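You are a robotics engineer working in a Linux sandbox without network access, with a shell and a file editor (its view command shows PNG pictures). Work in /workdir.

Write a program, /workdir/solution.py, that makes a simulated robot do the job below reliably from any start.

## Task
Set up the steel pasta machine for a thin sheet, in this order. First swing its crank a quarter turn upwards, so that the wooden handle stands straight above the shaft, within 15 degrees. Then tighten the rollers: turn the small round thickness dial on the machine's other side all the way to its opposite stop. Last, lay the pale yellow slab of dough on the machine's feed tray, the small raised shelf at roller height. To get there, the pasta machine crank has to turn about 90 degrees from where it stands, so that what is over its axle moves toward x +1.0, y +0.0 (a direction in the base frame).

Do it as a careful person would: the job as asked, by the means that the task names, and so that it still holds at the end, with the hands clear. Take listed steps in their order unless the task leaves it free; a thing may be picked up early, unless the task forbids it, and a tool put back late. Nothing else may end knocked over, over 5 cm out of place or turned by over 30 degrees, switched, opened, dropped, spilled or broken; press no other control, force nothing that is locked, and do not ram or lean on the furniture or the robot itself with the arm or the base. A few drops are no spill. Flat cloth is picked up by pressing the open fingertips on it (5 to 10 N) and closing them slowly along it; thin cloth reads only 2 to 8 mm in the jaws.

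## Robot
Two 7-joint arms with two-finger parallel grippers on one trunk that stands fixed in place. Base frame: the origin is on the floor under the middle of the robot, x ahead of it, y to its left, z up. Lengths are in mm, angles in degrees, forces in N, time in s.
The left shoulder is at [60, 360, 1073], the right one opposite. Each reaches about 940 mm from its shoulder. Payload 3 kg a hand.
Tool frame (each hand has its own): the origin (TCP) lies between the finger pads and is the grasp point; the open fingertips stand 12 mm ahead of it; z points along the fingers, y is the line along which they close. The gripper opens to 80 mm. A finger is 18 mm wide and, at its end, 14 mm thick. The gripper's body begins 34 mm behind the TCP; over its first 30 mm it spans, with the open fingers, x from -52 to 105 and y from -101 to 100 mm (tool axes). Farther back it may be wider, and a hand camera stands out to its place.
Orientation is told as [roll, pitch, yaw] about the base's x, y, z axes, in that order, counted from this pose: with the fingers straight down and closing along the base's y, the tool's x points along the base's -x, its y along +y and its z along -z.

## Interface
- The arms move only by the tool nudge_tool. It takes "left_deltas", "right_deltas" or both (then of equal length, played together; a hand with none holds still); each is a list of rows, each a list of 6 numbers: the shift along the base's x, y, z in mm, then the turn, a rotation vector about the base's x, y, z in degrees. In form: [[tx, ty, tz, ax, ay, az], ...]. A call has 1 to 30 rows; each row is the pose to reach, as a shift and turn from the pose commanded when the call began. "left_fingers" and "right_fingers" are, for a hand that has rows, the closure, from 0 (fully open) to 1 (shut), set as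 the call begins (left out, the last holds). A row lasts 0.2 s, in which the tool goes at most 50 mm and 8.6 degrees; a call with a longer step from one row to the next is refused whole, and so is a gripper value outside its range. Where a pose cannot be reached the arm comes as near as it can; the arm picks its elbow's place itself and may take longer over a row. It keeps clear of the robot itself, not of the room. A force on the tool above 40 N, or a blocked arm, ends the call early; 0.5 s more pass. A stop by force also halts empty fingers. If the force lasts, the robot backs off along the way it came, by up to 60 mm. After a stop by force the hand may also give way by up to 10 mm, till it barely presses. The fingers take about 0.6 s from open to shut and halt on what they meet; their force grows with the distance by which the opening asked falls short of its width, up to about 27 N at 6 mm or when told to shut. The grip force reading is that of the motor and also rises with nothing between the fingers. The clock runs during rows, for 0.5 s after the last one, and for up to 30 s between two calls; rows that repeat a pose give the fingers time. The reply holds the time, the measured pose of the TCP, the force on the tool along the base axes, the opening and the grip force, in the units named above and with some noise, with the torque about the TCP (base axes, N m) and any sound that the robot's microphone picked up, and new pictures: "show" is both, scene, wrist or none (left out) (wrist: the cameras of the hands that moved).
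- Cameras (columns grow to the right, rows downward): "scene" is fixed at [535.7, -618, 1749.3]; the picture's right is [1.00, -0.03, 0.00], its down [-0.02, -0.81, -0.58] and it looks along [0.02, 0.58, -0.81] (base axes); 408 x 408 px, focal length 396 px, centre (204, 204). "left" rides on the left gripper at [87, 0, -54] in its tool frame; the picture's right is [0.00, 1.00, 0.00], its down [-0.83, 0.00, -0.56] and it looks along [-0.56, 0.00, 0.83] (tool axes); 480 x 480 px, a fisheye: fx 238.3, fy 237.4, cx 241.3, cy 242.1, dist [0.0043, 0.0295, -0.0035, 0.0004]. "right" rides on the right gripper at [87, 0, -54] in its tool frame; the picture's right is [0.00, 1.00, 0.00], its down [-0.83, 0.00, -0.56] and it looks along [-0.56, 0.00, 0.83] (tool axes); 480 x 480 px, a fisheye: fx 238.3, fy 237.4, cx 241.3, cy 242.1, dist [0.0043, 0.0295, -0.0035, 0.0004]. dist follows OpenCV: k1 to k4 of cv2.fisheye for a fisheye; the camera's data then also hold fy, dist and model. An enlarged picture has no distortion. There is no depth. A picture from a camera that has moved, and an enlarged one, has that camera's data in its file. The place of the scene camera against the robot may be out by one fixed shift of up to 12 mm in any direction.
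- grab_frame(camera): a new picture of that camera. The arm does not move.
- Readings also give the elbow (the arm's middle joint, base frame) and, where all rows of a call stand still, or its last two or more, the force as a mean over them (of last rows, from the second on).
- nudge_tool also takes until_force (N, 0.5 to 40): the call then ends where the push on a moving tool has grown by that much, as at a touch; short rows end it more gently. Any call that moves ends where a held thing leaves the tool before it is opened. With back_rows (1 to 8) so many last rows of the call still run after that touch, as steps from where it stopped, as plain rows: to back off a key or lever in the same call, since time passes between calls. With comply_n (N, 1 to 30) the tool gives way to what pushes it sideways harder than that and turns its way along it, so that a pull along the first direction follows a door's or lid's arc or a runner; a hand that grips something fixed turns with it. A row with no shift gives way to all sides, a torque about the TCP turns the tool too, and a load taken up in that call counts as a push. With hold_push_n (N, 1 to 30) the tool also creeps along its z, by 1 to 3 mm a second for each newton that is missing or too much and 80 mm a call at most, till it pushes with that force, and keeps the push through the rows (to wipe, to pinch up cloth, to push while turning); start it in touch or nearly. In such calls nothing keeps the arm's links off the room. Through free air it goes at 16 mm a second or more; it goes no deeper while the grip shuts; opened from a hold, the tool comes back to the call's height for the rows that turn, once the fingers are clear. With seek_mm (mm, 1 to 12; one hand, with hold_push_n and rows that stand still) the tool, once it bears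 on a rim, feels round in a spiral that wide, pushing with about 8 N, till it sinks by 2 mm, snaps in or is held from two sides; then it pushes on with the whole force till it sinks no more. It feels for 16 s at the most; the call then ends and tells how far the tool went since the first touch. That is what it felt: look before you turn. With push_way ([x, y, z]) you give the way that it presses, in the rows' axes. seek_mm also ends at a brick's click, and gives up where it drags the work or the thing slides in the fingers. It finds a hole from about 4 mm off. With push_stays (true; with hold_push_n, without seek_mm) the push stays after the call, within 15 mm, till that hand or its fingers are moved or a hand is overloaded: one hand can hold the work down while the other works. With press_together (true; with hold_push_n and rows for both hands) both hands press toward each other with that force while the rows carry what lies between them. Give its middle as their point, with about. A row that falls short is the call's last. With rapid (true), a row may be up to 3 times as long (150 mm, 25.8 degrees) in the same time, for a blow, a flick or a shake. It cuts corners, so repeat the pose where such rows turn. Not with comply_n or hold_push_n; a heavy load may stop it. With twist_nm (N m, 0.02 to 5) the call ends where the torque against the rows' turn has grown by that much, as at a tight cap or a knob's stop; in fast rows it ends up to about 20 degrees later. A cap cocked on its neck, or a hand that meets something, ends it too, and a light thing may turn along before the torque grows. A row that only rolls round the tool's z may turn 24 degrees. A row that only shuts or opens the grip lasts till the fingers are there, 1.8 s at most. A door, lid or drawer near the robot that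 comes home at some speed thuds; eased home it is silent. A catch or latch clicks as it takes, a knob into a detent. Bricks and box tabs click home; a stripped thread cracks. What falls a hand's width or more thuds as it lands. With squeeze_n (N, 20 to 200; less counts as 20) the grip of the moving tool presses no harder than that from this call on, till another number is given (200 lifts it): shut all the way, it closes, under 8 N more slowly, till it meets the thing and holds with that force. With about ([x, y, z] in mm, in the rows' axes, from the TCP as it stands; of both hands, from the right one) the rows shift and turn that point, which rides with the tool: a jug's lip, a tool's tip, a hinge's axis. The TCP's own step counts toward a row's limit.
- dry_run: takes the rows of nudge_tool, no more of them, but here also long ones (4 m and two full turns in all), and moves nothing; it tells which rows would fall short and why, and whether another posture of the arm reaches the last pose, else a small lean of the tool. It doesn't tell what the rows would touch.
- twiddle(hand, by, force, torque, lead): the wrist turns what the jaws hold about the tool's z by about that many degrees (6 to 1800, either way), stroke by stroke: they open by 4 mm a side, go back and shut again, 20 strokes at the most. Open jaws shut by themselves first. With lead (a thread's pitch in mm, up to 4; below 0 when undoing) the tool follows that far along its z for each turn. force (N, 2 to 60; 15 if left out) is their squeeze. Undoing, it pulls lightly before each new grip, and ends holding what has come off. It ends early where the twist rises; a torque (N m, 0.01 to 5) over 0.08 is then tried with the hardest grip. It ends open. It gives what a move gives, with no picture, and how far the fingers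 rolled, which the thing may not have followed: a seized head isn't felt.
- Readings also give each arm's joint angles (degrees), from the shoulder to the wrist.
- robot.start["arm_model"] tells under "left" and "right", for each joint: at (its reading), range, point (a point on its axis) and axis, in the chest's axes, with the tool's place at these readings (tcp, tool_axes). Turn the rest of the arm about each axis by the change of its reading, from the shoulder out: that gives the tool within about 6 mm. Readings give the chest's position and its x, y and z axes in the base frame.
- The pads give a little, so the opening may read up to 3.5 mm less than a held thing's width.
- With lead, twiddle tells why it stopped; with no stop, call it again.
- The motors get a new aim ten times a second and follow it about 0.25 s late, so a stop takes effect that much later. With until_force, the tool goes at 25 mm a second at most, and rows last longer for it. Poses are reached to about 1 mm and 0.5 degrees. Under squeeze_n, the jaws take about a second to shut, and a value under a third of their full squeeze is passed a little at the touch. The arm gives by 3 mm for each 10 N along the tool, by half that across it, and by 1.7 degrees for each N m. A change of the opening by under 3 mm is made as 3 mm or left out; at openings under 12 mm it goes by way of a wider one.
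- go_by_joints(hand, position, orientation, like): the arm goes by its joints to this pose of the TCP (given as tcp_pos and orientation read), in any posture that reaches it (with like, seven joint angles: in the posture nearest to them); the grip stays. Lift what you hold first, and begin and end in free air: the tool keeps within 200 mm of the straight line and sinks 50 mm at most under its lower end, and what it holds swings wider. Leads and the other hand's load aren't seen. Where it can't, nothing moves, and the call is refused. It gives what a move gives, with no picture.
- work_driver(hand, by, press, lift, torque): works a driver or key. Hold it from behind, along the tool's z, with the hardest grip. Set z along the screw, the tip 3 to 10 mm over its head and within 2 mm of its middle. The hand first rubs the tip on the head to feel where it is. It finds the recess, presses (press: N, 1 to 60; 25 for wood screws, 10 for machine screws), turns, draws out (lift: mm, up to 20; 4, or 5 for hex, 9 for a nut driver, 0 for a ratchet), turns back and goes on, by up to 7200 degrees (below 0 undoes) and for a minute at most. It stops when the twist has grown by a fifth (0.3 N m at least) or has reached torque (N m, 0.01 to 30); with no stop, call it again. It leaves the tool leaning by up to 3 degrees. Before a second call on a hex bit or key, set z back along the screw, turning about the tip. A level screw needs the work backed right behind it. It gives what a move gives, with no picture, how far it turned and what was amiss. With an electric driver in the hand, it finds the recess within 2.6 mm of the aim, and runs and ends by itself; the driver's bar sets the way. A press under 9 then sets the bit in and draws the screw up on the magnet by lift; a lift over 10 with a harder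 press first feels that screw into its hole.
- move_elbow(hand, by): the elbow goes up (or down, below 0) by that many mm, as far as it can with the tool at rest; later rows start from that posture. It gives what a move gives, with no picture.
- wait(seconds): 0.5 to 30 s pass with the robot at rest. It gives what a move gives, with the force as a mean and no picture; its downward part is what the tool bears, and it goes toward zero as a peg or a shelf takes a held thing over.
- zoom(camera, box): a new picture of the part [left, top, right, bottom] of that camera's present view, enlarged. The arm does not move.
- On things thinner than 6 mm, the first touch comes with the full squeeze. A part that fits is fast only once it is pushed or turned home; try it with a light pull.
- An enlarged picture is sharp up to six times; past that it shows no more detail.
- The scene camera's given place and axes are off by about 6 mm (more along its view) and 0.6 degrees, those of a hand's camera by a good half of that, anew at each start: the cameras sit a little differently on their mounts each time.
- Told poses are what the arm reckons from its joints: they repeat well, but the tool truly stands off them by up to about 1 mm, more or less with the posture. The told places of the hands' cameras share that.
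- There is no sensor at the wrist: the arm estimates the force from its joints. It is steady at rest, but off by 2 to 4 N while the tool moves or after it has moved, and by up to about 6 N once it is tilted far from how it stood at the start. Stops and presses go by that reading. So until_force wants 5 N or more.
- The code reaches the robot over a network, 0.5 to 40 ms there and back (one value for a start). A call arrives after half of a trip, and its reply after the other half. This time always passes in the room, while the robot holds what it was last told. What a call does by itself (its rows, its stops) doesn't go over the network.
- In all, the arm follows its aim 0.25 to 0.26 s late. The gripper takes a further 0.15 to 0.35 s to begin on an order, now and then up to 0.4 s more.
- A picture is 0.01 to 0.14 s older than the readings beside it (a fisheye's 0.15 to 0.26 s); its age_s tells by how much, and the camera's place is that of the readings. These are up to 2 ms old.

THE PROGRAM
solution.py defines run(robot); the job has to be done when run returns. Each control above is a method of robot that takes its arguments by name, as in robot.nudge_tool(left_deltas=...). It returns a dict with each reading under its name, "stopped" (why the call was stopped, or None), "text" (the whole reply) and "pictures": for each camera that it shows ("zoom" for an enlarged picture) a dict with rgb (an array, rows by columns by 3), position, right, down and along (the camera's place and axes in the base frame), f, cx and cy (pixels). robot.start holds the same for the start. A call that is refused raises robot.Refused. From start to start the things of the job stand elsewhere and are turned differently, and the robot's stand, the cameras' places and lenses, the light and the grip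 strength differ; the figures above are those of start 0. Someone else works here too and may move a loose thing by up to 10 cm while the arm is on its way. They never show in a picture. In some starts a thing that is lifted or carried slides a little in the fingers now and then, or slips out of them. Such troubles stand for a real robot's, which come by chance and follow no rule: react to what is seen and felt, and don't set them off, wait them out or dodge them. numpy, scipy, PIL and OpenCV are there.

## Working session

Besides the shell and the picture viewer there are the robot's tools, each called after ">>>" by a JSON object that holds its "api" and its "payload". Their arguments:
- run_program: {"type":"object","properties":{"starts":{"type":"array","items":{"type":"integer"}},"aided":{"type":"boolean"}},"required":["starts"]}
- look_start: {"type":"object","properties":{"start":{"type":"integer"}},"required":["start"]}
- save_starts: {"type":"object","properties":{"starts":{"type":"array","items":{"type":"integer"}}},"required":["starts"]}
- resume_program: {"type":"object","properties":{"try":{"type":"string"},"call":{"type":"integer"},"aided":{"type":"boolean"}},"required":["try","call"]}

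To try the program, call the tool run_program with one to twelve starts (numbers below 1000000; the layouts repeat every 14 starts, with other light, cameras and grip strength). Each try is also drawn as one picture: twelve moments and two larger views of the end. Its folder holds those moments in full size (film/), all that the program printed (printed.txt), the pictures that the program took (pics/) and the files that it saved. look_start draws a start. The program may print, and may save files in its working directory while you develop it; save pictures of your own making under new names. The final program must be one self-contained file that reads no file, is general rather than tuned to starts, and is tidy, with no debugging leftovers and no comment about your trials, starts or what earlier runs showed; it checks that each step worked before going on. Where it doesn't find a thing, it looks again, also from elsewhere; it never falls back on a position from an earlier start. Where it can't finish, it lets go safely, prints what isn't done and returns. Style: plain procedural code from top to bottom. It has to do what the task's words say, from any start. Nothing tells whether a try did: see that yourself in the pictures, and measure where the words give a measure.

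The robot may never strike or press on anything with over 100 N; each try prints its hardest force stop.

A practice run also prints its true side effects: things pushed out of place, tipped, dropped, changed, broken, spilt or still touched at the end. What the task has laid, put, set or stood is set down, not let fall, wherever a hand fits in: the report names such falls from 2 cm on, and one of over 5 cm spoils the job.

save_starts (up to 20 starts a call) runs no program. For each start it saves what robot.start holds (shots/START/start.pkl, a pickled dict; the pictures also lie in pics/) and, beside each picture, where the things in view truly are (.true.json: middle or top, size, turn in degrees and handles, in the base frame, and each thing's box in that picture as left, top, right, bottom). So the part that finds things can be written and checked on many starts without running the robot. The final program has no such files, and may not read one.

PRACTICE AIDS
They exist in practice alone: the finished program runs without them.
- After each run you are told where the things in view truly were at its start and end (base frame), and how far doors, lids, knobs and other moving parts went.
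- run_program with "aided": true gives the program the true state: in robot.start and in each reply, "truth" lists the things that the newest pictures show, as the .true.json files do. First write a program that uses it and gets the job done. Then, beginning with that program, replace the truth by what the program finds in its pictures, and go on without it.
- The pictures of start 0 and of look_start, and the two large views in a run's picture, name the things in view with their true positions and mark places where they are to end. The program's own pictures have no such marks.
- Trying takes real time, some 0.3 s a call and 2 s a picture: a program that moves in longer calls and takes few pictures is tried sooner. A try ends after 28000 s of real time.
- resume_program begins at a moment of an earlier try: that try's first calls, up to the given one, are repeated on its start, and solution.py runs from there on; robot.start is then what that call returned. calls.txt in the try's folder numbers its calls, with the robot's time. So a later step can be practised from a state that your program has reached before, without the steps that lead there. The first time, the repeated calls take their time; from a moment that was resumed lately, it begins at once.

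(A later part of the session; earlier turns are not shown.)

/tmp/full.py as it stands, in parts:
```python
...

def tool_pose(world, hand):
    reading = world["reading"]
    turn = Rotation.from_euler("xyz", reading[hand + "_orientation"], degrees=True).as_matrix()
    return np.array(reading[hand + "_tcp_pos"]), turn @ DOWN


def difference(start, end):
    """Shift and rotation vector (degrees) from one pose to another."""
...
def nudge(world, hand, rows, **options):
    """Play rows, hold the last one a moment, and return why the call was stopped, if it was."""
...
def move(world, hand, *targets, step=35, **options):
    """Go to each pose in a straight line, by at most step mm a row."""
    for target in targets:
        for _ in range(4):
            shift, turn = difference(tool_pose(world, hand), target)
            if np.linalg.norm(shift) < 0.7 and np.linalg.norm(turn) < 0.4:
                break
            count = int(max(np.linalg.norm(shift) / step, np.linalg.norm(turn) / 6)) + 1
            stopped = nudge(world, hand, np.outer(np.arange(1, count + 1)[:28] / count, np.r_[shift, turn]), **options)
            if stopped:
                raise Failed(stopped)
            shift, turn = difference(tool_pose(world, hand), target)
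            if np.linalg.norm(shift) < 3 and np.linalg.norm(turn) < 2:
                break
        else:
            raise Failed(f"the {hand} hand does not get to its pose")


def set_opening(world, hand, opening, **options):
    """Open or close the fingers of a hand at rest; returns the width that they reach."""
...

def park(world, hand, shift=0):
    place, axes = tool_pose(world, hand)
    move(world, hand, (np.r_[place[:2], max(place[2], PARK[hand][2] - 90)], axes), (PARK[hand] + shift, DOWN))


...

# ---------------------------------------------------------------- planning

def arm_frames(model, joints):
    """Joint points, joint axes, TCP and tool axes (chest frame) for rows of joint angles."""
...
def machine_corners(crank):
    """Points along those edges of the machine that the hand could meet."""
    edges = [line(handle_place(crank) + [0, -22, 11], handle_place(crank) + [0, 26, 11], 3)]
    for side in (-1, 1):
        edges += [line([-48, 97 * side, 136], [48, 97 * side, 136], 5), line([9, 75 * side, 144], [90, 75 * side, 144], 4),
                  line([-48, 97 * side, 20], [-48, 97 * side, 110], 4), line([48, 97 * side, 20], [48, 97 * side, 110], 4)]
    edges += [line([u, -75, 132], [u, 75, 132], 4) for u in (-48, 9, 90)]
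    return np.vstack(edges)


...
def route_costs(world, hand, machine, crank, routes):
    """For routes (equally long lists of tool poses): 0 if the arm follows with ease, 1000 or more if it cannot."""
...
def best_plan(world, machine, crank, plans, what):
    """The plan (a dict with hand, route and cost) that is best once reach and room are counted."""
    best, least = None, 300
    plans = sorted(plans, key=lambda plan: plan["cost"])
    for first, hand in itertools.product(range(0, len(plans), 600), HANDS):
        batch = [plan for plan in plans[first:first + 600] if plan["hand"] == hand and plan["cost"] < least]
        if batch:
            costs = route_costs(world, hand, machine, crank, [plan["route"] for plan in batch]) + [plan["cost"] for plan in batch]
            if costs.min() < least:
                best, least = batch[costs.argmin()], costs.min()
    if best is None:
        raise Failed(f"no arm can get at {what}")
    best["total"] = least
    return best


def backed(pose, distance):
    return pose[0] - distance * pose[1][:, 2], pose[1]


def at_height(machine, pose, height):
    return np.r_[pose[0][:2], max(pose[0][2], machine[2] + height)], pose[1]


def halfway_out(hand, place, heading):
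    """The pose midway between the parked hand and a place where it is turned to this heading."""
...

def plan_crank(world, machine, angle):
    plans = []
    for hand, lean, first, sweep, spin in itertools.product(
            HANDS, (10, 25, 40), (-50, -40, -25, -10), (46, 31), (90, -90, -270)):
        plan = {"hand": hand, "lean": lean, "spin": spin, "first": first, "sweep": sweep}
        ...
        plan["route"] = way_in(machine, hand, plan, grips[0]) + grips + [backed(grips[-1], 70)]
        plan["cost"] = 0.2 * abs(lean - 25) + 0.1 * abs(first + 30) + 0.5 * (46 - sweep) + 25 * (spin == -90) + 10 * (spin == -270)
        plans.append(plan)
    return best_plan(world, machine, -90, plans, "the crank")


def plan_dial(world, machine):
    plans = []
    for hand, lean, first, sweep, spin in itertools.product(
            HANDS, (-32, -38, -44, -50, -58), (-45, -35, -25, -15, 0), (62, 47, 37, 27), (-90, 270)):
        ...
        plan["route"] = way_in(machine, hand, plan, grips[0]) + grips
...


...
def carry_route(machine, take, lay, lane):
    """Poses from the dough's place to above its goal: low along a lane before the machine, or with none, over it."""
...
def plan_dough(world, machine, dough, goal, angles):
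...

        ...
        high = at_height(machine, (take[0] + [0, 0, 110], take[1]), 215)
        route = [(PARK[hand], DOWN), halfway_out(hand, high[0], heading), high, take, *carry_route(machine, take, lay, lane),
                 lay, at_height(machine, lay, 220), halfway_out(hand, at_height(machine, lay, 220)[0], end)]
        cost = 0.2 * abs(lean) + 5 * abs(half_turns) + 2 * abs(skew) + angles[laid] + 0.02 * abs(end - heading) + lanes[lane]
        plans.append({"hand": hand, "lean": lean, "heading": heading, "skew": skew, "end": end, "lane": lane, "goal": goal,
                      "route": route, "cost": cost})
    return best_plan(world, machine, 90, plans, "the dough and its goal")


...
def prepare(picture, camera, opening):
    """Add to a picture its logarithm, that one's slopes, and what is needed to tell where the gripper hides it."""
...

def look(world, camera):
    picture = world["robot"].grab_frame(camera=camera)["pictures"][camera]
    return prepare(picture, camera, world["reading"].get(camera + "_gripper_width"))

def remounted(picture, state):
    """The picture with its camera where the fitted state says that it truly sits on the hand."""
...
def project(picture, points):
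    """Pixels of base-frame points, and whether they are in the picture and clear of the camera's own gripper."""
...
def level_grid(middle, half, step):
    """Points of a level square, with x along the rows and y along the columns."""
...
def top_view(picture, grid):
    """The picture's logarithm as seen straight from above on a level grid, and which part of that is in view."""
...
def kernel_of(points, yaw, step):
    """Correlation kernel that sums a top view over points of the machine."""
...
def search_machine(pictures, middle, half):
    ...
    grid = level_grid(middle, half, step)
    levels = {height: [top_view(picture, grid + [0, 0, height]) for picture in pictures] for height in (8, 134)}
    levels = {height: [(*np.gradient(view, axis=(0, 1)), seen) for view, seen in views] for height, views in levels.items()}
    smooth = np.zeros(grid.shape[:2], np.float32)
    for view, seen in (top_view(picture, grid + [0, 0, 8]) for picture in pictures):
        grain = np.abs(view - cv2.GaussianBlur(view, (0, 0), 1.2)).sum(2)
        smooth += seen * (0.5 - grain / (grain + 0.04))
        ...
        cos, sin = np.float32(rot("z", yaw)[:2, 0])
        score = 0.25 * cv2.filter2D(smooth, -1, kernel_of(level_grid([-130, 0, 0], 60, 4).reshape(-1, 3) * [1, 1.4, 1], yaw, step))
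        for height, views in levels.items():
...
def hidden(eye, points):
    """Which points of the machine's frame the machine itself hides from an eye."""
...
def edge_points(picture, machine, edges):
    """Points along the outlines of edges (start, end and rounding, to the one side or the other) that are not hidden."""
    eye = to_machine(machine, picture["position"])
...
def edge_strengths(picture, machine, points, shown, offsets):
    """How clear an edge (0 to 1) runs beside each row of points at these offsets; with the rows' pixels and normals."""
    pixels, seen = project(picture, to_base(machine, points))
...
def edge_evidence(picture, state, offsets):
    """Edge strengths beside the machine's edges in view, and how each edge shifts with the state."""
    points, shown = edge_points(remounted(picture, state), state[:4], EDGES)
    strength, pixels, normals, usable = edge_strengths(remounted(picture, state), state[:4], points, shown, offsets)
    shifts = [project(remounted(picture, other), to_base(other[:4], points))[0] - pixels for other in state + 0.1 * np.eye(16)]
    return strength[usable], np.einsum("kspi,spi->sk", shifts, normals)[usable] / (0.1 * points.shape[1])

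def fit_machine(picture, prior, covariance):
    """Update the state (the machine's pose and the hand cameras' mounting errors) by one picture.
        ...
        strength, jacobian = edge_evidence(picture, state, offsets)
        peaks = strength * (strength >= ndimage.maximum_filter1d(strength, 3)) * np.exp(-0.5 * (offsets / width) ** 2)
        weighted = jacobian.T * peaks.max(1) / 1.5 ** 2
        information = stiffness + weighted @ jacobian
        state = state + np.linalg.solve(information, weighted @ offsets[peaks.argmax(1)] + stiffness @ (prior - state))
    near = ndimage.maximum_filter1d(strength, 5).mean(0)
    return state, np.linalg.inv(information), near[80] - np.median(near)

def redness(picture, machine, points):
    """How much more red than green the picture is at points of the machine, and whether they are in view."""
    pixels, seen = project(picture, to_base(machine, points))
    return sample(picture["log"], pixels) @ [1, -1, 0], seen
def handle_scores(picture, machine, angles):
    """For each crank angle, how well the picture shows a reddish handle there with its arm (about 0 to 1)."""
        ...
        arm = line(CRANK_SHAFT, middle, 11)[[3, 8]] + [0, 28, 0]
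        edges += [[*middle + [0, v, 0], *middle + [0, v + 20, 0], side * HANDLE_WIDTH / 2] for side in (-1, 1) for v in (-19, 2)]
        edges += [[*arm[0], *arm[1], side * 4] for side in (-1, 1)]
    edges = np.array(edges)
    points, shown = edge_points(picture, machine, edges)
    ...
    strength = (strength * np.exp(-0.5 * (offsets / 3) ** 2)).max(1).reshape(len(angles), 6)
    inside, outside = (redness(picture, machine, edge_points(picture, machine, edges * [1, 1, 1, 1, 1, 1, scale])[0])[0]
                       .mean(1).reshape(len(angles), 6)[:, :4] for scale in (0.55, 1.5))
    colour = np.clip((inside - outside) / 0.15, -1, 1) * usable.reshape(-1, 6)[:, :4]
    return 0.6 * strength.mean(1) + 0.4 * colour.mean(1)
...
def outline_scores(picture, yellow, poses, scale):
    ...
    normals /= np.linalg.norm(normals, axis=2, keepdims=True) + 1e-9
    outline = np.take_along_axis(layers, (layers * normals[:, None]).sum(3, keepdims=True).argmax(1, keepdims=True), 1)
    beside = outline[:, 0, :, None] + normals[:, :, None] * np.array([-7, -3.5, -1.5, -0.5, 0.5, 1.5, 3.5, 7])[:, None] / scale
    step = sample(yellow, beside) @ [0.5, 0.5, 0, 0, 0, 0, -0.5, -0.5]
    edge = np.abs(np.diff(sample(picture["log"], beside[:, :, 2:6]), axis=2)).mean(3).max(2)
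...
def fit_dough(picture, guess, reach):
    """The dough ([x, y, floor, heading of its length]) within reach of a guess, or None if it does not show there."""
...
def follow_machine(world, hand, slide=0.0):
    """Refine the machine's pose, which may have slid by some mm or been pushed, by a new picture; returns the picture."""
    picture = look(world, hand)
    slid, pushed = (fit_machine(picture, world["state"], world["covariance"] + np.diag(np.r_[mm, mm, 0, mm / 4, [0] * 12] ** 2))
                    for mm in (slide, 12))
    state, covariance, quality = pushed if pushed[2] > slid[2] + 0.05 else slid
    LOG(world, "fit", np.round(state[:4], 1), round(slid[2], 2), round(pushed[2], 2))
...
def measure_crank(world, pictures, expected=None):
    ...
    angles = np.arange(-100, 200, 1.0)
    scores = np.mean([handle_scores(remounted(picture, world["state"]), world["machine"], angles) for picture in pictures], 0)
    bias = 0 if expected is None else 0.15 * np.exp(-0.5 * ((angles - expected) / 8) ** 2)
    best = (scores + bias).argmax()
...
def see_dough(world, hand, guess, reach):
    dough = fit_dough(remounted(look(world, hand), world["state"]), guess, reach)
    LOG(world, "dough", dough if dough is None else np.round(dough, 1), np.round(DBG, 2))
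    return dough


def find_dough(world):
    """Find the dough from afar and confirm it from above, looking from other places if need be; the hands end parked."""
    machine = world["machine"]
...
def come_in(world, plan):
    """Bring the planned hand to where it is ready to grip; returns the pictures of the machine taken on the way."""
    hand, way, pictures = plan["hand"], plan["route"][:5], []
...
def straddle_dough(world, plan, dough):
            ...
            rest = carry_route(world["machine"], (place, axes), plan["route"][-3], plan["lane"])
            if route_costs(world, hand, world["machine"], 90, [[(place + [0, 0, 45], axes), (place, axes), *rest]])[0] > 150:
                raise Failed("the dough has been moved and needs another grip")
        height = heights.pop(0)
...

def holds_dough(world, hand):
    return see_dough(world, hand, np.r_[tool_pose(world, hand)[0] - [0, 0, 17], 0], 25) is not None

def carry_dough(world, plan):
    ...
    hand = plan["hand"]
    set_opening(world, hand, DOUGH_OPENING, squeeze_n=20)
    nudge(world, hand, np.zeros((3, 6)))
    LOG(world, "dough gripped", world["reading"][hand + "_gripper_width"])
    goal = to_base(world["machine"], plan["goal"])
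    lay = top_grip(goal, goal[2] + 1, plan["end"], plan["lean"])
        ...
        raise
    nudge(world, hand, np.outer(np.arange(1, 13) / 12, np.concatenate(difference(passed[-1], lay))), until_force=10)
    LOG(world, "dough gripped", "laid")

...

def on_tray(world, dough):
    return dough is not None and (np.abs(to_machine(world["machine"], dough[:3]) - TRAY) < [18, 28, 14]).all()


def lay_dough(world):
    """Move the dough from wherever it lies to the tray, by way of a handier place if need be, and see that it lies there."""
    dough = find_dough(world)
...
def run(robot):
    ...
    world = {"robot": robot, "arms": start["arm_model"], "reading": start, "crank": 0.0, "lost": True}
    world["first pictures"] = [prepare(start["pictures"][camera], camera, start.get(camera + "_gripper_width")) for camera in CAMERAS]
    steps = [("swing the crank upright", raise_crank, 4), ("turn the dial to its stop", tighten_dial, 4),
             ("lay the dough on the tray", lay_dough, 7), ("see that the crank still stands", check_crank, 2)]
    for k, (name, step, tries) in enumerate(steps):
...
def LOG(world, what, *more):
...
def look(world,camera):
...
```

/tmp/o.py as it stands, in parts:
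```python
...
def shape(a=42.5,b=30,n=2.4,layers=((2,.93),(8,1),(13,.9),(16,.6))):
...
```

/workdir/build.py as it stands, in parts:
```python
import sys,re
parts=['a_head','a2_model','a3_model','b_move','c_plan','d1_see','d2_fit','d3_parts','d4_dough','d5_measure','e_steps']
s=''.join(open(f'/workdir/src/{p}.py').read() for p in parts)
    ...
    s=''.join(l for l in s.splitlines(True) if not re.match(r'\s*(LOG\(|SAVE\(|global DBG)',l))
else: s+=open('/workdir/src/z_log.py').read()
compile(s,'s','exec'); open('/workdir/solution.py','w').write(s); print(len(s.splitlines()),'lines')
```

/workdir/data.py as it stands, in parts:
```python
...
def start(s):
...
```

>>> {"api": "resume_program", "payload": {"try": "015_start11", "call": 100, "aided": true}}

```text
start 11: the program ran to its end; ended at 214 s after 18 calls; force stops 0; side effects: dough is still touched; picture: runs/017_start11/film.png
truly, at the start (base frame, mm): pasta machine crank middle [662.0, 27.0, 980.0], turned to 90.0 degrees (shut 0.0, open 360.0); pasta machine thickness dial middle [707.0, 86.0, 980.0], turned to 180.0 degrees (shut 0.0, open 180.0); slab of pasta dough middle [630.0, -309.0, 899.0], turned 180.0 degrees; pasta machine feed tray top [742.0, 71.0, 1012.0], turned -90.0 degrees; pasta machine middle [638.0, 71.0, 952.0], turned -90.0 degrees; plastic board middle [630.0, -309.0, 885.0], turned -180.0 degrees; radicchio leaf middle [705.0, 477.0, 892.0], turned 30.0 degrees; radicchio leaf middle [630.0, 520.0, 892.0], turned -90.0 degrees; jug of rice middle [862.0, -126.0, 930.0], turned 90.0 degrees; salad plate middle [680.0, 520.0, 889.0], turned 180.0 degrees; weighing bowl middle [862.0, -319.0, 911.0], turned 180.0 degrees
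truly, at the end (base frame, mm): pasta machine crank middle [680.0, 28.0, 1000.0], turned to 176.3 degrees (shut 0.0, open 360.0); pasta machine thickness dial middle [709.0, 86.0, 980.0], turned to 0.0 degrees (shut 0.0, open 180.0); slab of pasta dough middle [630.0, -310.0, 914.0], turned 180.0 degrees; pasta machine feed tray top [742.0, 71.0, 1012.0], turned -90.0 degrees; plastic board middle [630.0, -309.0, 885.0], turned 180.0 degrees; weighing bowl middle [862.0, -319.0, 911.0], turned 180.0 degrees; jug of coffee beans middle [862.0, -463.0, 925.0], turned -90.0 degrees; bench tool unit top drawer middle [827.0, -280.0, 724.0], slid to 0.0 (shut 0.0, open 560.0); jug of rice middle [862.0, -126.0, 930.0], turned 90.0 degrees; walnut middle [838.0, -610.0, 900.0], turned 180.0 degrees; walnut middle [874.0, -589.0, 900.0], turned 60.0 degrees; nut dish middle [862.0, -610.0, 894.0], turned 180.0 degrees; pasta machine middle [637.0, 72.0, 952.0], turned -90.0 degrees; walnut middle [874.0, -631.0, 900.0], turned -60.0 degrees
truly, parts that move: pasta machine crank turns from 0 (shut) to 360 (open) degrees: 90 at the start, 89.5 to 176.3 on the way, 176.3 at the end; pasta machine thickness dial turns from 0 (shut) to 180 (open) degrees: 180 at the start, -0 to 180 on the way, 0 at the end; bench tool unit top drawer slides from 0 (shut) to 560 (open) mm: 0 at the start, 0 to 0 on the way, 0 at the end; salad spinner crank turns from 0 (shut) to 360 (open) degrees: 0 at the start, 0 to 0 on the way, 0 at the end; bench tool unit middle drawer slides from 0 (shut) to 560 (open) mm: 0 at the start, 0 to 0 on the way, 0 at the end
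start 198.1 79.9 0.2 None
close 199.6 54.0 3.0 stopped in row 2 (right hand): the held thing left the tool;
['stopped', 'text', 'taken', 'truth', 'pictures'] taken
wait 200.6 57.2 1.5 None
wait 201.7 53.3 3.0 None
wait 202.7 49.7 9.4 None
wait 203.7 55.8 1.7 None
wait 204.8 55.8 1.6 None
wait 205.8 55.8 1.4 None
wait 206.8 55.8 1.7 None
wait 207.8 55.8 1.9 None
still 208.6 55.8 1.5 None
still 209.3 55.8 1.4 None
still 210.0 55.8 1.5 None
up 210.8 55.8 1.4 None
up 211.5 55.8 1.4 None
up 212.2 55.8 1.9 None
up 212.9 55.8 1.2 None
up 213.7 55.8 1.3 None
```

```bash
cd /workdir && cat > solution.py <<'EOF'
import time
def run(robot):
    h='right'
    def f(r): return '%.1f:%.1f/%.1f%s'%(r['t']-T[0],r[h+'_gripper_width'],r[h+'_grip_force'],'!' if r['stopped'] else '')
    T=[0]
    def go(w,sq,n=1):
        return robot.nudge_tool(right_deltas=[[0,0,0,0,0,0]]*n,right_fingers=1-w/80,squeeze_n=sq)
    for seq,sq in (([55.5],200),([62,55.5],20),([62,55.5],200),([66,59,55.5],20),([60,55.5],20),([55.5],20),([55.5],20),([64,55],200)):
        out=[]
        r=go(80,200,3); T[0]=r['t']
        for w in seq: out.append(f(go(w,sq,1)))
        out.append('|')
        for k in range(6): out.append(f(robot.nudge_tool(right_deltas=[[0,0,0,0,0,0]])))
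        print(seq,sq,*out)
    go(80,200,3)
    robot.nudge_tool(right_deltas=[[0,0,30,0,0,0]])
EOF
```

```text
(no output)
```

>>> {"api": "resume_program", "payload": {"try": "015_start11", "call": 100, "aided": true}}

```text
start 11: the program ran to its end; ended at 269 s after 72 calls; force stops 0; side effects: none; picture: runs/018_start11/film.png
truly, at the start (base frame, mm): pasta machine crank middle [662.0, 27.0, 980.0], turned to 90.0 degrees (shut 0.0, open 360.0); pasta machine thickness dial middle [707.0, 86.0, 980.0], turned to 180.0 degrees (shut 0.0, open 180.0); slab of pasta dough middle [630.0, -309.0, 899.0], turned 180.0 degrees; pasta machine feed tray top [742.0, 71.0, 1012.0], turned -90.0 degrees; pasta machine middle [638.0, 71.0, 952.0], turned -90.0 degrees; plastic board middle [630.0, -309.0, 885.0], turned -180.0 degrees; radicchio leaf middle [705.0, 477.0, 892.0], turned 30.0 degrees; radicchio leaf middle [630.0, 520.0, 892.0], turned -90.0 degrees; jug of rice middle [862.0, -126.0, 930.0], turned 90.0 degrees; salad plate middle [680.0, 520.0, 889.0], turned 180.0 degrees; weighing bowl middle [862.0, -319.0, 911.0], turned 180.0 degrees
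truly, at the end (base frame, mm): pasta machine crank middle [680.0, 28.0, 1000.0], turned to 176.3 degrees (shut 0.0, open 360.0); pasta machine thickness dial middle [709.0, 86.0, 980.0], turned to 0.0 degrees (shut 0.0, open 180.0); slab of pasta dough middle [630.0, -310.0, 899.0], turned 178.0 degrees; pasta machine feed tray top [742.0, 71.0, 1012.0], turned -90.0 degrees; plastic board middle [630.0, -309.0, 885.0], turned 180.0 degrees; weighing bowl middle [862.0, -319.0, 911.0], turned 180.0 degrees; jug of coffee beans middle [862.0, -463.0, 925.0], turned -90.0 degrees; jug of rice middle [862.0, -126.0, 930.0], turned 90.0 degrees; bench tool unit top drawer middle [827.0, -280.0, 724.0], slid to 0.0 (shut 0.0, open 560.0); walnut middle [838.0, -610.0, 900.0], turned 180.0 degrees; walnut middle [874.0, -589.0, 900.0], turned 60.0 degrees; nut dish middle [862.0, -610.0, 894.0], turned 180.0 degrees; pasta machine middle [637.0, 72.0, 952.0], turned -90.0 degrees; walnut middle [874.0, -631.0, 900.0], turned -60.0 degrees
truly, parts that move: pasta machine crank turns from 0 (shut) to 360 (open) degrees: 90 at the start, 90 to 176.3 on the way, 176.3 at the end; pasta machine thickness dial turns from 0 (shut) to 180 (open) degrees: 180 at the start, 0 to 180 on the way, 0 at the end; bench tool unit top drawer slides from 0 (shut) to 560 (open) mm: 0 at the start, 0 to 0 on the way, 0 at the end; bench tool unit middle drawer slides from 0 (shut) to 560 (open) mm: 0 at the start, 0 to 0 on the way, 0 at the end
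[55.5] 200 1.1:53.6/3.0! | 2.3:55.4/4.6 3.6:56.2/1.5 4.3:55.1/1.6 5.0:55.1/2.2 5.7:55.1/1.1 6.5:55.1/2.0
[62, 55.5] 20 1.3:61.6/0.0 2.5:49.7/8.8! | 3.3:56.2/2.3 4.0:55.8/1.7 4.7:56.2/1.5 5.5:56.2/1.8 6.2:55.8/1.1 6.9:56.2/1.9
[62, 55.5] 200 1.2:61.9/0.1 2.3:53.6/3.1! | 3.7:55.1/1.2 4.5:55.4/1.7 5.2:55.4/2.0 5.9:55.4/2.0 6.7:55.4/1.8 7.4:55.4/1.1
[66, 59, 55.5] 20 1.2:65.5/0.1 2.3:59.0/0.8 3.3:49.7/9.2! | 4.0:56.2/2.0 4.8:55.8/1.4 5.5:55.8/1.7 6.2:55.8/1.3 7.0:55.8/1.6 7.7:55.8/1.9
[60, 55.5] 20 1.5:60.1/0.1 2.6:53.3/3.7! | 4.4:55.8/1.8 5.1:55.4/1.3 5.8:55.4/1.6 6.6:55.4/1.3 7.3:55.4/1.6 8.0:55.4/1.5
[55.5] 20 1.5:54.0/3.0! | 2.2:53.6/2.8 3.0:53.6/2.4 3.7:53.6/2.3 4.4:53.6/2.0 5.1:53.6/2.8 5.9:53.6/2.0
[55.5] 20 1.6:54.4/3.0! | 2.3:54.0/2.6 3.0:54.0/2.5 3.7:54.0/2.3 4.5:54.0/2.3 5.2:54.0/2.2 5.9:54.0/2.7
[64, 55] 200 1.1:64.1/0.0 2.3:53.3/3.2! | 3.7:50.0/11.1 5.2:54.7/1.7 6.4:56.2/2.4 7.1:54.7/2.3 7.9:54.7/2.1 8.6:54.7/1.9
```

```bash
cd /workdir && cp -r src src_bak1 && cat > src/a_head.py <<'EOF'
"""Set up the pasta machine: crank upright, thickness dial to its other stop, dough on the feed tray.

Places on the machine are given in its own frame, in mm: the origin lies on the counter under the
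gap between the rollers, u points toward the feed tray, v toward the dial and z up.
"""
import itertools

import cv2
import numpy as np
from scipy import ndimage
from scipy.spatial.transform import Rotation

HANDS = ("left", "right")
CAMERAS = ("scene", *HANDS)
DOWN = np.diag([-1.0, 1.0, -1.0])                 # tool axes at orientation [0, 0, 0]
PARK = {"left": np.array([370.0, 300.0, 1240.0]), "right": np.array([370.0, -320.0, 1240.0])}
COUNTER_HEIGHTS = (760, 800, 840, 880, 920, 960, 1000)

CRANK_SHAFT = np.array([-13.0, -148.0, 100.0])    # on the shaft's line, beside the middle of the handle
CRANK_RADIUS = 70.0
HANDLE_WIDTH = 22.0
DIAL_FACE = np.array([13.0, 115.5, 100.0])
DIAL_GRIP = np.array([13.0, 117.0, 100.0])
DIAL_WIDTH = 34.0
TRAY = np.array([48.5, 0.0, 132.0])
TRAY_ANGLES = {angle: 32 * np.cos(np.radians(angle)) ** 2 for angle in range(-90, 91, 15)}    # best across the tray
HANDY_PLACE = np.array([-105.0, -230.0, 0.0])     # where the dough is regripped if one grip cannot do it
REGRIP_OPENING = 52.0                             # clear of the handle and of the dial
DOUGH_OPENING = 55.5                              # holds the dough without denting it


class Failed(Exception):
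    """A step cannot be finished."""


# ---------------------------------------------------------------- geometry

def rot(axis, degrees):
    return Rotation.from_euler(axis, degrees, degrees=True).as_matrix()


def wrap(degrees):
    return (degrees + 180.0) % 360.0 - 180.0


def line(a, b, count):
    return np.linspace(np.array(a, float), np.array(b, float), count)


def to_base(machine, points):
    """Points of the machine's frame in the base frame; machine is [x, y, z, yaw]."""
    return np.asarray(points, float) @ rot("z", machine[3]).T + machine[:3]


def to_machine(machine, points):
    return (np.asarray(points, float) - machine[:3]) @ rot("z", machine[3])


def handle_place(angle):
    """Middle of the wooden handle; the crank's angle is 0 toward the robot and 90 upright."""
    return CRANK_SHAFT + rot("y", angle) @ [-CRANK_RADIUS, 0.0, 0.0]
EOF
rm src/a2_model.py src/a3_model.py src/d_stub.py
cat > src/a2_model.py <<'EOF'


# ---------------------------------------------------------------- shapes of the machine and the dough

def pieces(start, end, rounding=0.0):
    """An edge cut into short pieces, each a row of start, end and the radius that it is rounded by."""
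    points = line(start, end, int(np.linalg.norm(np.subtract(end, start)) / 32) + 2)
    return [[*a, *b, radius] for a, b in zip(points, points[1:]) for radius in {rounding, -rounding}]


def machine_edges():
    """The edges of the base plate, shelves, side housings and dial, in pieces."""
    edges = pieces((-205, -86, 7.5), (-205, 86, 7.5))
    for u, half, z in ((-46.5, 72, 120.5), (-40.5, 28, 121.5), (-27.5, 28, 121.5), (8.5, 72, 132), (91, 72, 132)):
        edges += pieces((u, -half, z), (u, half, z))
    for side in (-1, 1):
        for front, back, v, z in ((-191, 38, 100, 7), (-40, 40, 75, 136), (-40, 40, 96.5, 135.5),
                                  (50, 88, 73, 145.5), (-40, -28, 30.5, 121.5)):
            edges += pieces((front, v * side, z), (back, v * side, z))
        for end in (-1, 1):
            edges += pieces((48 * end, 80 * side, 136), (48 * end, 92 * side, 136))
            edges += pieces((39 * end, 86 * side, 14), (39 * end, 86 * side, 130), 10)
    rim = [DIAL_FACE + rot("y", angle) @ [DIAL_WIDTH / 2, 0, 0] for angle in range(0, 361, 30)]
    for a, b in zip(rim, rim[1:]):
        edges += pieces(a, b)
    return np.array(edges)


EDGES = machine_edges()

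# The machine's long level edges, roughly, at two heights: enough to know it from afar.
LEVEL_EDGES = [((-205, -88, 8), (-205, 88, 8)),
               *(((-192, v, 8), (-55, v, 8)) for v in (-100, 100)),
               *(((u, -75, 134), (u, 75, 134)) for u in (-48, -27, 9, 90)),
               *(((-42, v, 134), (42, v, 134)) for v in (-97, 97)),
               *(((-42, v, 134), (90, v, 134)) for v in (-75, 75))]

# Boxes (lowest and highest corner) within the machine's parts, which hide what lies behind them.
SOLIDS = np.array([[[-204, -99, 0], [51, 99, 6]], [[-46, -75, 116], [-22, 75, 120]], [[10, -75, 124], [89, 75, 131]],
                   [[-26, -75, 88], [26, 75, 112]], [[-44, 77, 0], [44, 96, 134]], [[-44, -96, 0], [44, -77, 134]],
                   [[-47, 82, 0], [47, 90, 134]], [[-47, -90, 0], [47, -82, 134]], [[1, 97, 88], [25, 114, 112]]])

# The dough's outline, from its radius every 15 degrees, and that outline at four heights.
DOUGH_RADII = (42.7, 42.3, 42.5, 36.0, 31.0, 29.0, 28.6, 30.2, 33.3, 37.0, 38.8, 40.2,
               42.0, 42.8, 38.8, 38.8, 35.5, 32.0, 29.5, 28.5, 29.5, 32.0, 36.5, 41.5)
DOUGH_RIM = np.array([radius * rot("z", 15 * k - 3)[:2, 0] for k, radius in enumerate(DOUGH_RADII)])
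DOUGH_SHAPE = np.array([np.c_[size * DOUGH_RIM, [z] * len(DOUGH_RIM)]
                        for z, size in ((2, 0.93), (8, 1), (13, 0.93), (16, 0.6))])
EOF
sed -i "s/'a2_model','a3_model',/'a2_model',/" build.py
python3 - <<'EOF'
import re
def sub(f,a,b):
    s=open(f).read(); assert s.count(a)==1,(f,a,s.count(a)); open(f,'w').write(s.replace(a,b))
B='/workdir/src/b_move.py'
sub(B,'''            stopped = nudge(world, hand, np.outer(np.arange(1, count + 1)[:28] / count, np.r_[shift, turn]), **options)
''','''            rows = np.outer(np.arange(1, count + 1)[:28] / count, np.r_[shift, turn])
            stopped = nudge(world, hand, rows, **options)
''')
sub(B,'''def tool_pose(world, hand):
''','''def tool_pose(world, hand):
    """The hand's pose: the place of its TCP and its axes as columns."""
''')
sub(B,'''def park(world, hand, shift=0):
''','''def park(world, hand, shift=0):
    """Raise the hand and bring it to its resting place, or that shift away from it."""
''')
C='/workdir/src/c_plan.py'
sub(C,'    best["total"] = least\n','')
sub(C,'''
# ---------------------------------------------------------------- planning''','''

# ---------------------------------------------------------------- planning''')
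sub(C,'''        edges += [line([-48, 97 * side, 136], [48, 97 * side, 136], 5), line([9, 75 * side, 144], [90, 75 * side, 144], 4),
                  line([-48, 97 * side, 20], [-48, 97 * side, 110], 4), line([48, 97 * side, 20], [48, 97 * side, 110], 4)]
''','''        edges += [line([-48, 97 * side, 136], [48, 97 * side, 136], 5),
                  line([9, 75 * side, 144], [90, 75 * side, 144], 4)]
        edges += [line([u, 97 * side, 20], [u, 97 * side, 110], 4) for u in (-48, 48)]
''')
sub(C,'''            costs = route_costs(world, hand, machine, crank, [plan["route"] for plan in batch]) + [plan["cost"] for plan in batch]
''','''            costs = route_costs(world, hand, machine, crank, [plan["route"] for plan in batch])
            costs += [plan["cost"] for plan in batch]
''')
sub(C,'''def backed(pose, distance):
''','''def backed(pose, distance):
    """The pose drawn back along the fingers."""
''')
sub(C,'''def at_height(machine, pose, height):
''','''def at_height(machine, pose, height):
    """The pose raised to at least this height over the counter."""
''')
sub(C,'''def plan_crank(world, machine, angle):
''','''def plan_crank(world, machine, angle):
    """Plan strokes at the crank's handle: the hand swings by sweep degrees, beginning at the swing first."""
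''')
sub(C,'''        plan["cost"] = 0.2 * abs(lean - 25) + 0.1 * abs(first + 30) + 0.5 * (46 - sweep) + 25 * (spin == -90) + 10 * (spin == -270)
''','''        plan["cost"] = (0.2 * abs(lean - 25) + 0.1 * abs(first + 30) + 0.5 * (46 - sweep)
                        + 25 * (spin == -90) + 10 * (spin == -270))
''')
sub(C,'''def plan_dial(world, machine):
''','''def plan_dial(world, machine):
    """Plan strokes at the dial, as for the crank."""
''')
sub(C,'''        route = [(PARK[hand], DOWN), halfway_out(hand, high[0], heading), high, take, *carry_route(machine, take, lay, lane),
                 lay, at_height(machine, lay, 220), halfway_out(hand, at_height(machine, lay, 220)[0], end)]
        cost = 0.2 * abs(lean) + 5 * abs(half_turns) + 2 * abs(skew) + angles[laid] + 0.02 * abs(end - heading) + lanes[lane]
        plans.append({"hand": hand, "lean": lean, "heading": heading, "skew": skew, "end": end, "lane": lane, "goal": goal,
                      "route": route, "cost": cost})
''','''        clear = at_height(machine, lay, 220)
        route = [(PARK[hand], DOWN), halfway_out(hand, high[0], heading), high, take,
                 *carry_route(machine, take, lay, lane), lay, clear, halfway_out(hand, clear[0], end)]
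        cost = (0.2 * abs(lean) + 5 * abs(half_turns) + 2 * abs(skew) + 0.02 * abs(end - heading)
                + angles[laid] + lanes[lane])
        plans.append({"hand": hand, "lean": lean, "heading": heading, "skew": skew, "end": end, "lane": lane,
                      "goal": goal, "route": route, "cost": cost})
''')
D='/workdir/src/d1_see.py'
sub(D,'''def look(world, camera):
''','''def look(world, camera):
    """A new picture, prepared."""
''')
sub(D,'''    levels = {height: [top_view(picture, grid + [0, 0, height]) for picture in pictures] for height in (8, 134)}
    levels = {height: [(*np.gradient(view, axis=(0, 1)), seen) for view, seen in views] for height, views in levels.items()}
    smooth = np.zeros(grid.shape[:2], np.float32)
    for view, seen in (top_view(picture, grid + [0, 0, 8]) for picture in pictures):
''','''    tops = {height: [top_view(picture, grid + [0, 0, height]) for picture in pictures] for height in (8, 134)}
    levels = {height: [(*np.gradient(view, axis=(0, 1)), seen) for view, seen in tops[height]] for height in tops}
    plate = level_grid([-130, 0, 0], 60, 4).reshape(-1, 3) * [1, 1.4, 1]
    smooth = np.zeros(grid.shape[:2], np.float32)
    for view, seen in tops[8]:
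''')
sub(D,'''kernel_of(level_grid([-130, 0, 0], 60, 4).reshape(-1, 3) * [1, 1.4, 1], yaw, step))''','''kernel_of(plate, yaw, step))''')
D='/workdir/src/d2_fit.py'
sub(D,'''    """Points along the outlines of edges (start, end and rounding, to the one side or the other) that are not hidden."""''',
 '''    """Points along the outlines of edges (rows of start, end and rounding), and which of them are not hidden."""''')
sub(D,'''    """How clear an edge (0 to 1) runs beside each row of points at these offsets; with the rows' pixels and normals."""''',
 '''    """How clear an edge (0 to 1) runs at these offsets beside each row of points; with their pixels and normals."""''')
sub(D,'''    points, shown = edge_points(remounted(picture, state), state[:4], EDGES)
    strength, pixels, normals, usable = edge_strengths(remounted(picture, state), state[:4], points, shown, offsets)
    shifts = [project(remounted(picture, other), to_base(other[:4], points))[0] - pixels for other in state + 0.1 * np.eye(16)]
''','''    view = remounted(picture, state)
    points, shown = edge_points(view, state[:4], EDGES)
    strength, pixels, normals, usable = edge_strengths(view, state[:4], points, shown, offsets)
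    shifts = [project(remounted(picture, other), to_base(other[:4], points))[0] - pixels
              for other in state + 0.1 * np.eye(16)]
''')
sub(D,'''        peaks = strength * (strength >= ndimage.maximum_filter1d(strength, 3)) * np.exp(-0.5 * (offsets / width) ** 2)
''','''        peaks = strength * (strength >= ndimage.maximum_filter1d(strength, 3)) * np.exp(-0.5 * (offsets / width) ** 2)
''')
sub(D,'''        state = state + np.linalg.solve(information, weighted @ offsets[peaks.argmax(1)] + stiffness @ (prior - state))
''','''        pull = weighted @ offsets[peaks.argmax(1)] + stiffness @ (prior - state)
        state = state + np.linalg.solve(information, pull)
''')
D='/workdir/src/d3_parts.py'
sub(D,'''

def redness(''','''

# ---------------------------------------------------------------- reading the crank and the dial

def redness(''')
sub(D,'''        edges += [[*middle + [0, v, 0], *middle + [0, v + 20, 0], side * HANDLE_WIDTH / 2] for side in (-1, 1) for v in (-19, 2)]
''','''        edges += [[*middle + [0, v, 0], *middle + [0, v + 20, 0], side * HANDLE_WIDTH / 2]
                  for side in (-1, 1) for v in (-19, 2)]
''')
sub(D,'''    inside, outside = (redness(picture, machine, edge_points(picture, machine, edges * [1, 1, 1, 1, 1, 1, scale])[0])[0]
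                       .mean(1).reshape(len(angles), 6)[:, :4] for scale in (0.55, 1.5))
''','''    flanks = [edge_points(picture, machine, edges * [1, 1, 1, 1, 1, 1, scale])[0] for scale in (0.55, 1.5)]
    inside, outside = (redness(picture, machine, flank)[0].mean(1).reshape(-1, 6)[:, :4] for flank in flanks)
''')
D='/workdir/src/d4_dough.py'
sub(D,'''    outline = np.take_along_axis(layers, (layers * normals[:, None]).sum(3, keepdims=True).argmax(1, keepdims=True), 1)
    beside = outline[:, 0, :, None] + normals[:, :, None] * np.array([-7, -3.5, -1.5, -0.5, 0.5, 1.5, 3.5, 7])[:, None] / scale
''','''    outermost = (layers * normals[:, None]).sum(3, keepdims=True).argmax(1, keepdims=True)
    offsets = np.array([-7, -3.5, -1.5, -0.5, 0.5, 1.5, 3.5, 7]) / scale
    beside = np.take_along_axis(layers, outermost, 1)[:, 0, :, None] + normals[:, :, None] * offsets[:, None]
''')
D='/workdir/src/d5_measure.py'
sub(D,'''    slid, pushed = (fit_machine(picture, world["state"], world["covariance"] + np.diag(np.r_[mm, mm, 0, mm / 4, [0] * 12] ** 2))
                    for mm in (slide, 12))
''','''    doubts = [np.diag(np.r_[mm, mm, 0, mm / 4, [0] * 12] ** 2) for mm in (slide, 12)]
    slid, pushed = (fit_machine(picture, world["state"], world["covariance"] + doubt) for doubt in doubts)
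''')
sub(D,'''    """Refine the machine's pose, which may have slid by some mm or been pushed, by a new picture; returns the picture."""''',
'''    """Take and return a picture, and refine by it the machine's pose, which may have slid or been pushed."""''')
sub(D,'''    scores = np.mean([handle_scores(remounted(picture, world["state"]), world["machine"], angles) for picture in pictures], 0)
''','''    views = [remounted(picture, world["state"]) for picture in pictures]
    scores = np.mean([handle_scores(view, world["machine"], angles) for view in views], 0)
''')
sub(D,'''    dough = fit_dough(remounted(look(world, hand), world["state"]), guess, reach)
    LOG(world, "dough", dough if dough is None else np.round(dough, 1), np.round(DBG, 2))
    return dough
''','''    """The dough within reach of a guess, from a new picture of the hand's camera, or None."""
    return fit_dough(remounted(look(world, hand), world["state"]), guess, reach)
''')
sub(D,'''    """Find the dough from afar and confirm it from above, looking from other places if need be; the hands end parked."""''',
'''    """Find the dough from afar and confirm it from above, from several places if need be; the hands end parked."""''')
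E='/workdir/src/e_steps.py'
sub(E,'''    """Bring the planned hand to where it is ready to grip; returns the pictures of the machine taken on the way."""''',
'''    """Bring the planned hand to where it is ready to grip; returns the pictures taken on the way."""''')
sub(E,'''            if route_costs(world, hand, world["machine"], 90, [[(place + [0, 0, 45], axes), (place, axes), *rest]])[0] > 150:
''','''            route = [(place + [0, 0, 45], axes), (place, axes), *rest]
            if route_costs(world, hand, world["machine"], 90, [route])[0] > 150:
''')
sub(E,'''def holds_dough(world, hand):
''','''def close_on_dough(world, hand):
    """Close the fingers softly, and wait until they have come to rest."""
    widths = [set_opening(world, hand, DOUGH_OPENING, squeeze_n=20)]
    for _ in range(12):
        nudge(world, hand, np.zeros((2, 6)))
        widths.append(world["reading"][hand + "_gripper_width"])
        if len(widths) > 3 and np.ptp(widths[-3:]) < 1:
            break
    LOG(world, "dough gripped", widths)


def holds_dough(world, hand):
    """Whether the hand's camera shows the dough between the fingers."""
''')
sub(E,'''    set_opening(world, hand, DOUGH_OPENING, squeeze_n=20)
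    nudge(world, hand, np.zeros((3, 6)))
    LOG(world, "dough gripped", world["reading"][hand + "_gripper_width"])
''','''    close_on_dough(world, hand)
''')
sub(E,'''    nudge(world, hand, np.outer(np.arange(1, 13) / 12, np.concatenate(difference(passed[-1], lay))), until_force=10)
''','''    descent = np.concatenate(difference(passed[-1], lay))
    nudge(world, hand, line(descent / 12, descent, 12), until_force=10)
''')
sub(E,'''def on_tray(world, dough):
''','''def on_tray(world, dough):
    """Whether the dough was found, and near the middle of the feed tray."""
''')
sub(E,'''    """Move the dough from wherever it lies to the tray, by way of a handier place if need be, and see that it lies there."""''',
'''    """Move the dough to the tray, by way of a handier place if need be, and see that it lies there."""''')
sub(E,'''def run(robot):
''','''def run(robot):
    """Do the steps in their order, each with a few tries."""
''')
sub(E,'''    world["first pictures"] = [prepare(start["pictures"][camera], camera, start.get(camera + "_gripper_width")) for camera in CAMERAS]
''','''    world["first pictures"] = [prepare(start["pictures"][camera], camera, start.get(camera + "_gripper_width"))
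                               for camera in CAMERAS]
''')
open('/workdir/src/z_log.py','a').write('''
_see_dough=see_dough
def see_dough(world,hand,guess,reach):
    dough=_see_dough(world,hand,guess,reach)
    LOG(world, "dough", dough if dough is None else np.round(dough, 1), np.round(DBG, 2))
    return dough
''')
EOF
python3 build.py final && awk 'length>120{print FILENAME": "FNR": "length}' solution.py; python3 -m pyflakes solution.py 2>/dev/null; python3 - <<'EOF'
import importlib.util,numpy as np
sp=importlib.util.spec_from_file_location('a','/workdir/solution.py');a=importlib.util.module_from_spec(sp);sp.loader.exec_module(a)
sp=importlib.util.spec_from_file_location('b','/tmp/full.py');b=importlib.util.module_from_spec(sp);sp.loader.exec_module(b)
print(np.allclose(a.EDGES,b.EDGES),sorted(a.LEVEL_EDGES)==sorted(b.LEVEL_EDGES),np.allclose(a.DOUGH_SHAPE,b.DOUGH_SHAPE),np.allclose(a.SOLIDS,b.SOLIDS), np.allclose(np.sort(a.machine_corners(20),0),np.sort(b.machine_corners(20),0)))
EOF
python3 build.py
```

```text
960 lines
True True True True True
1011 lines
```

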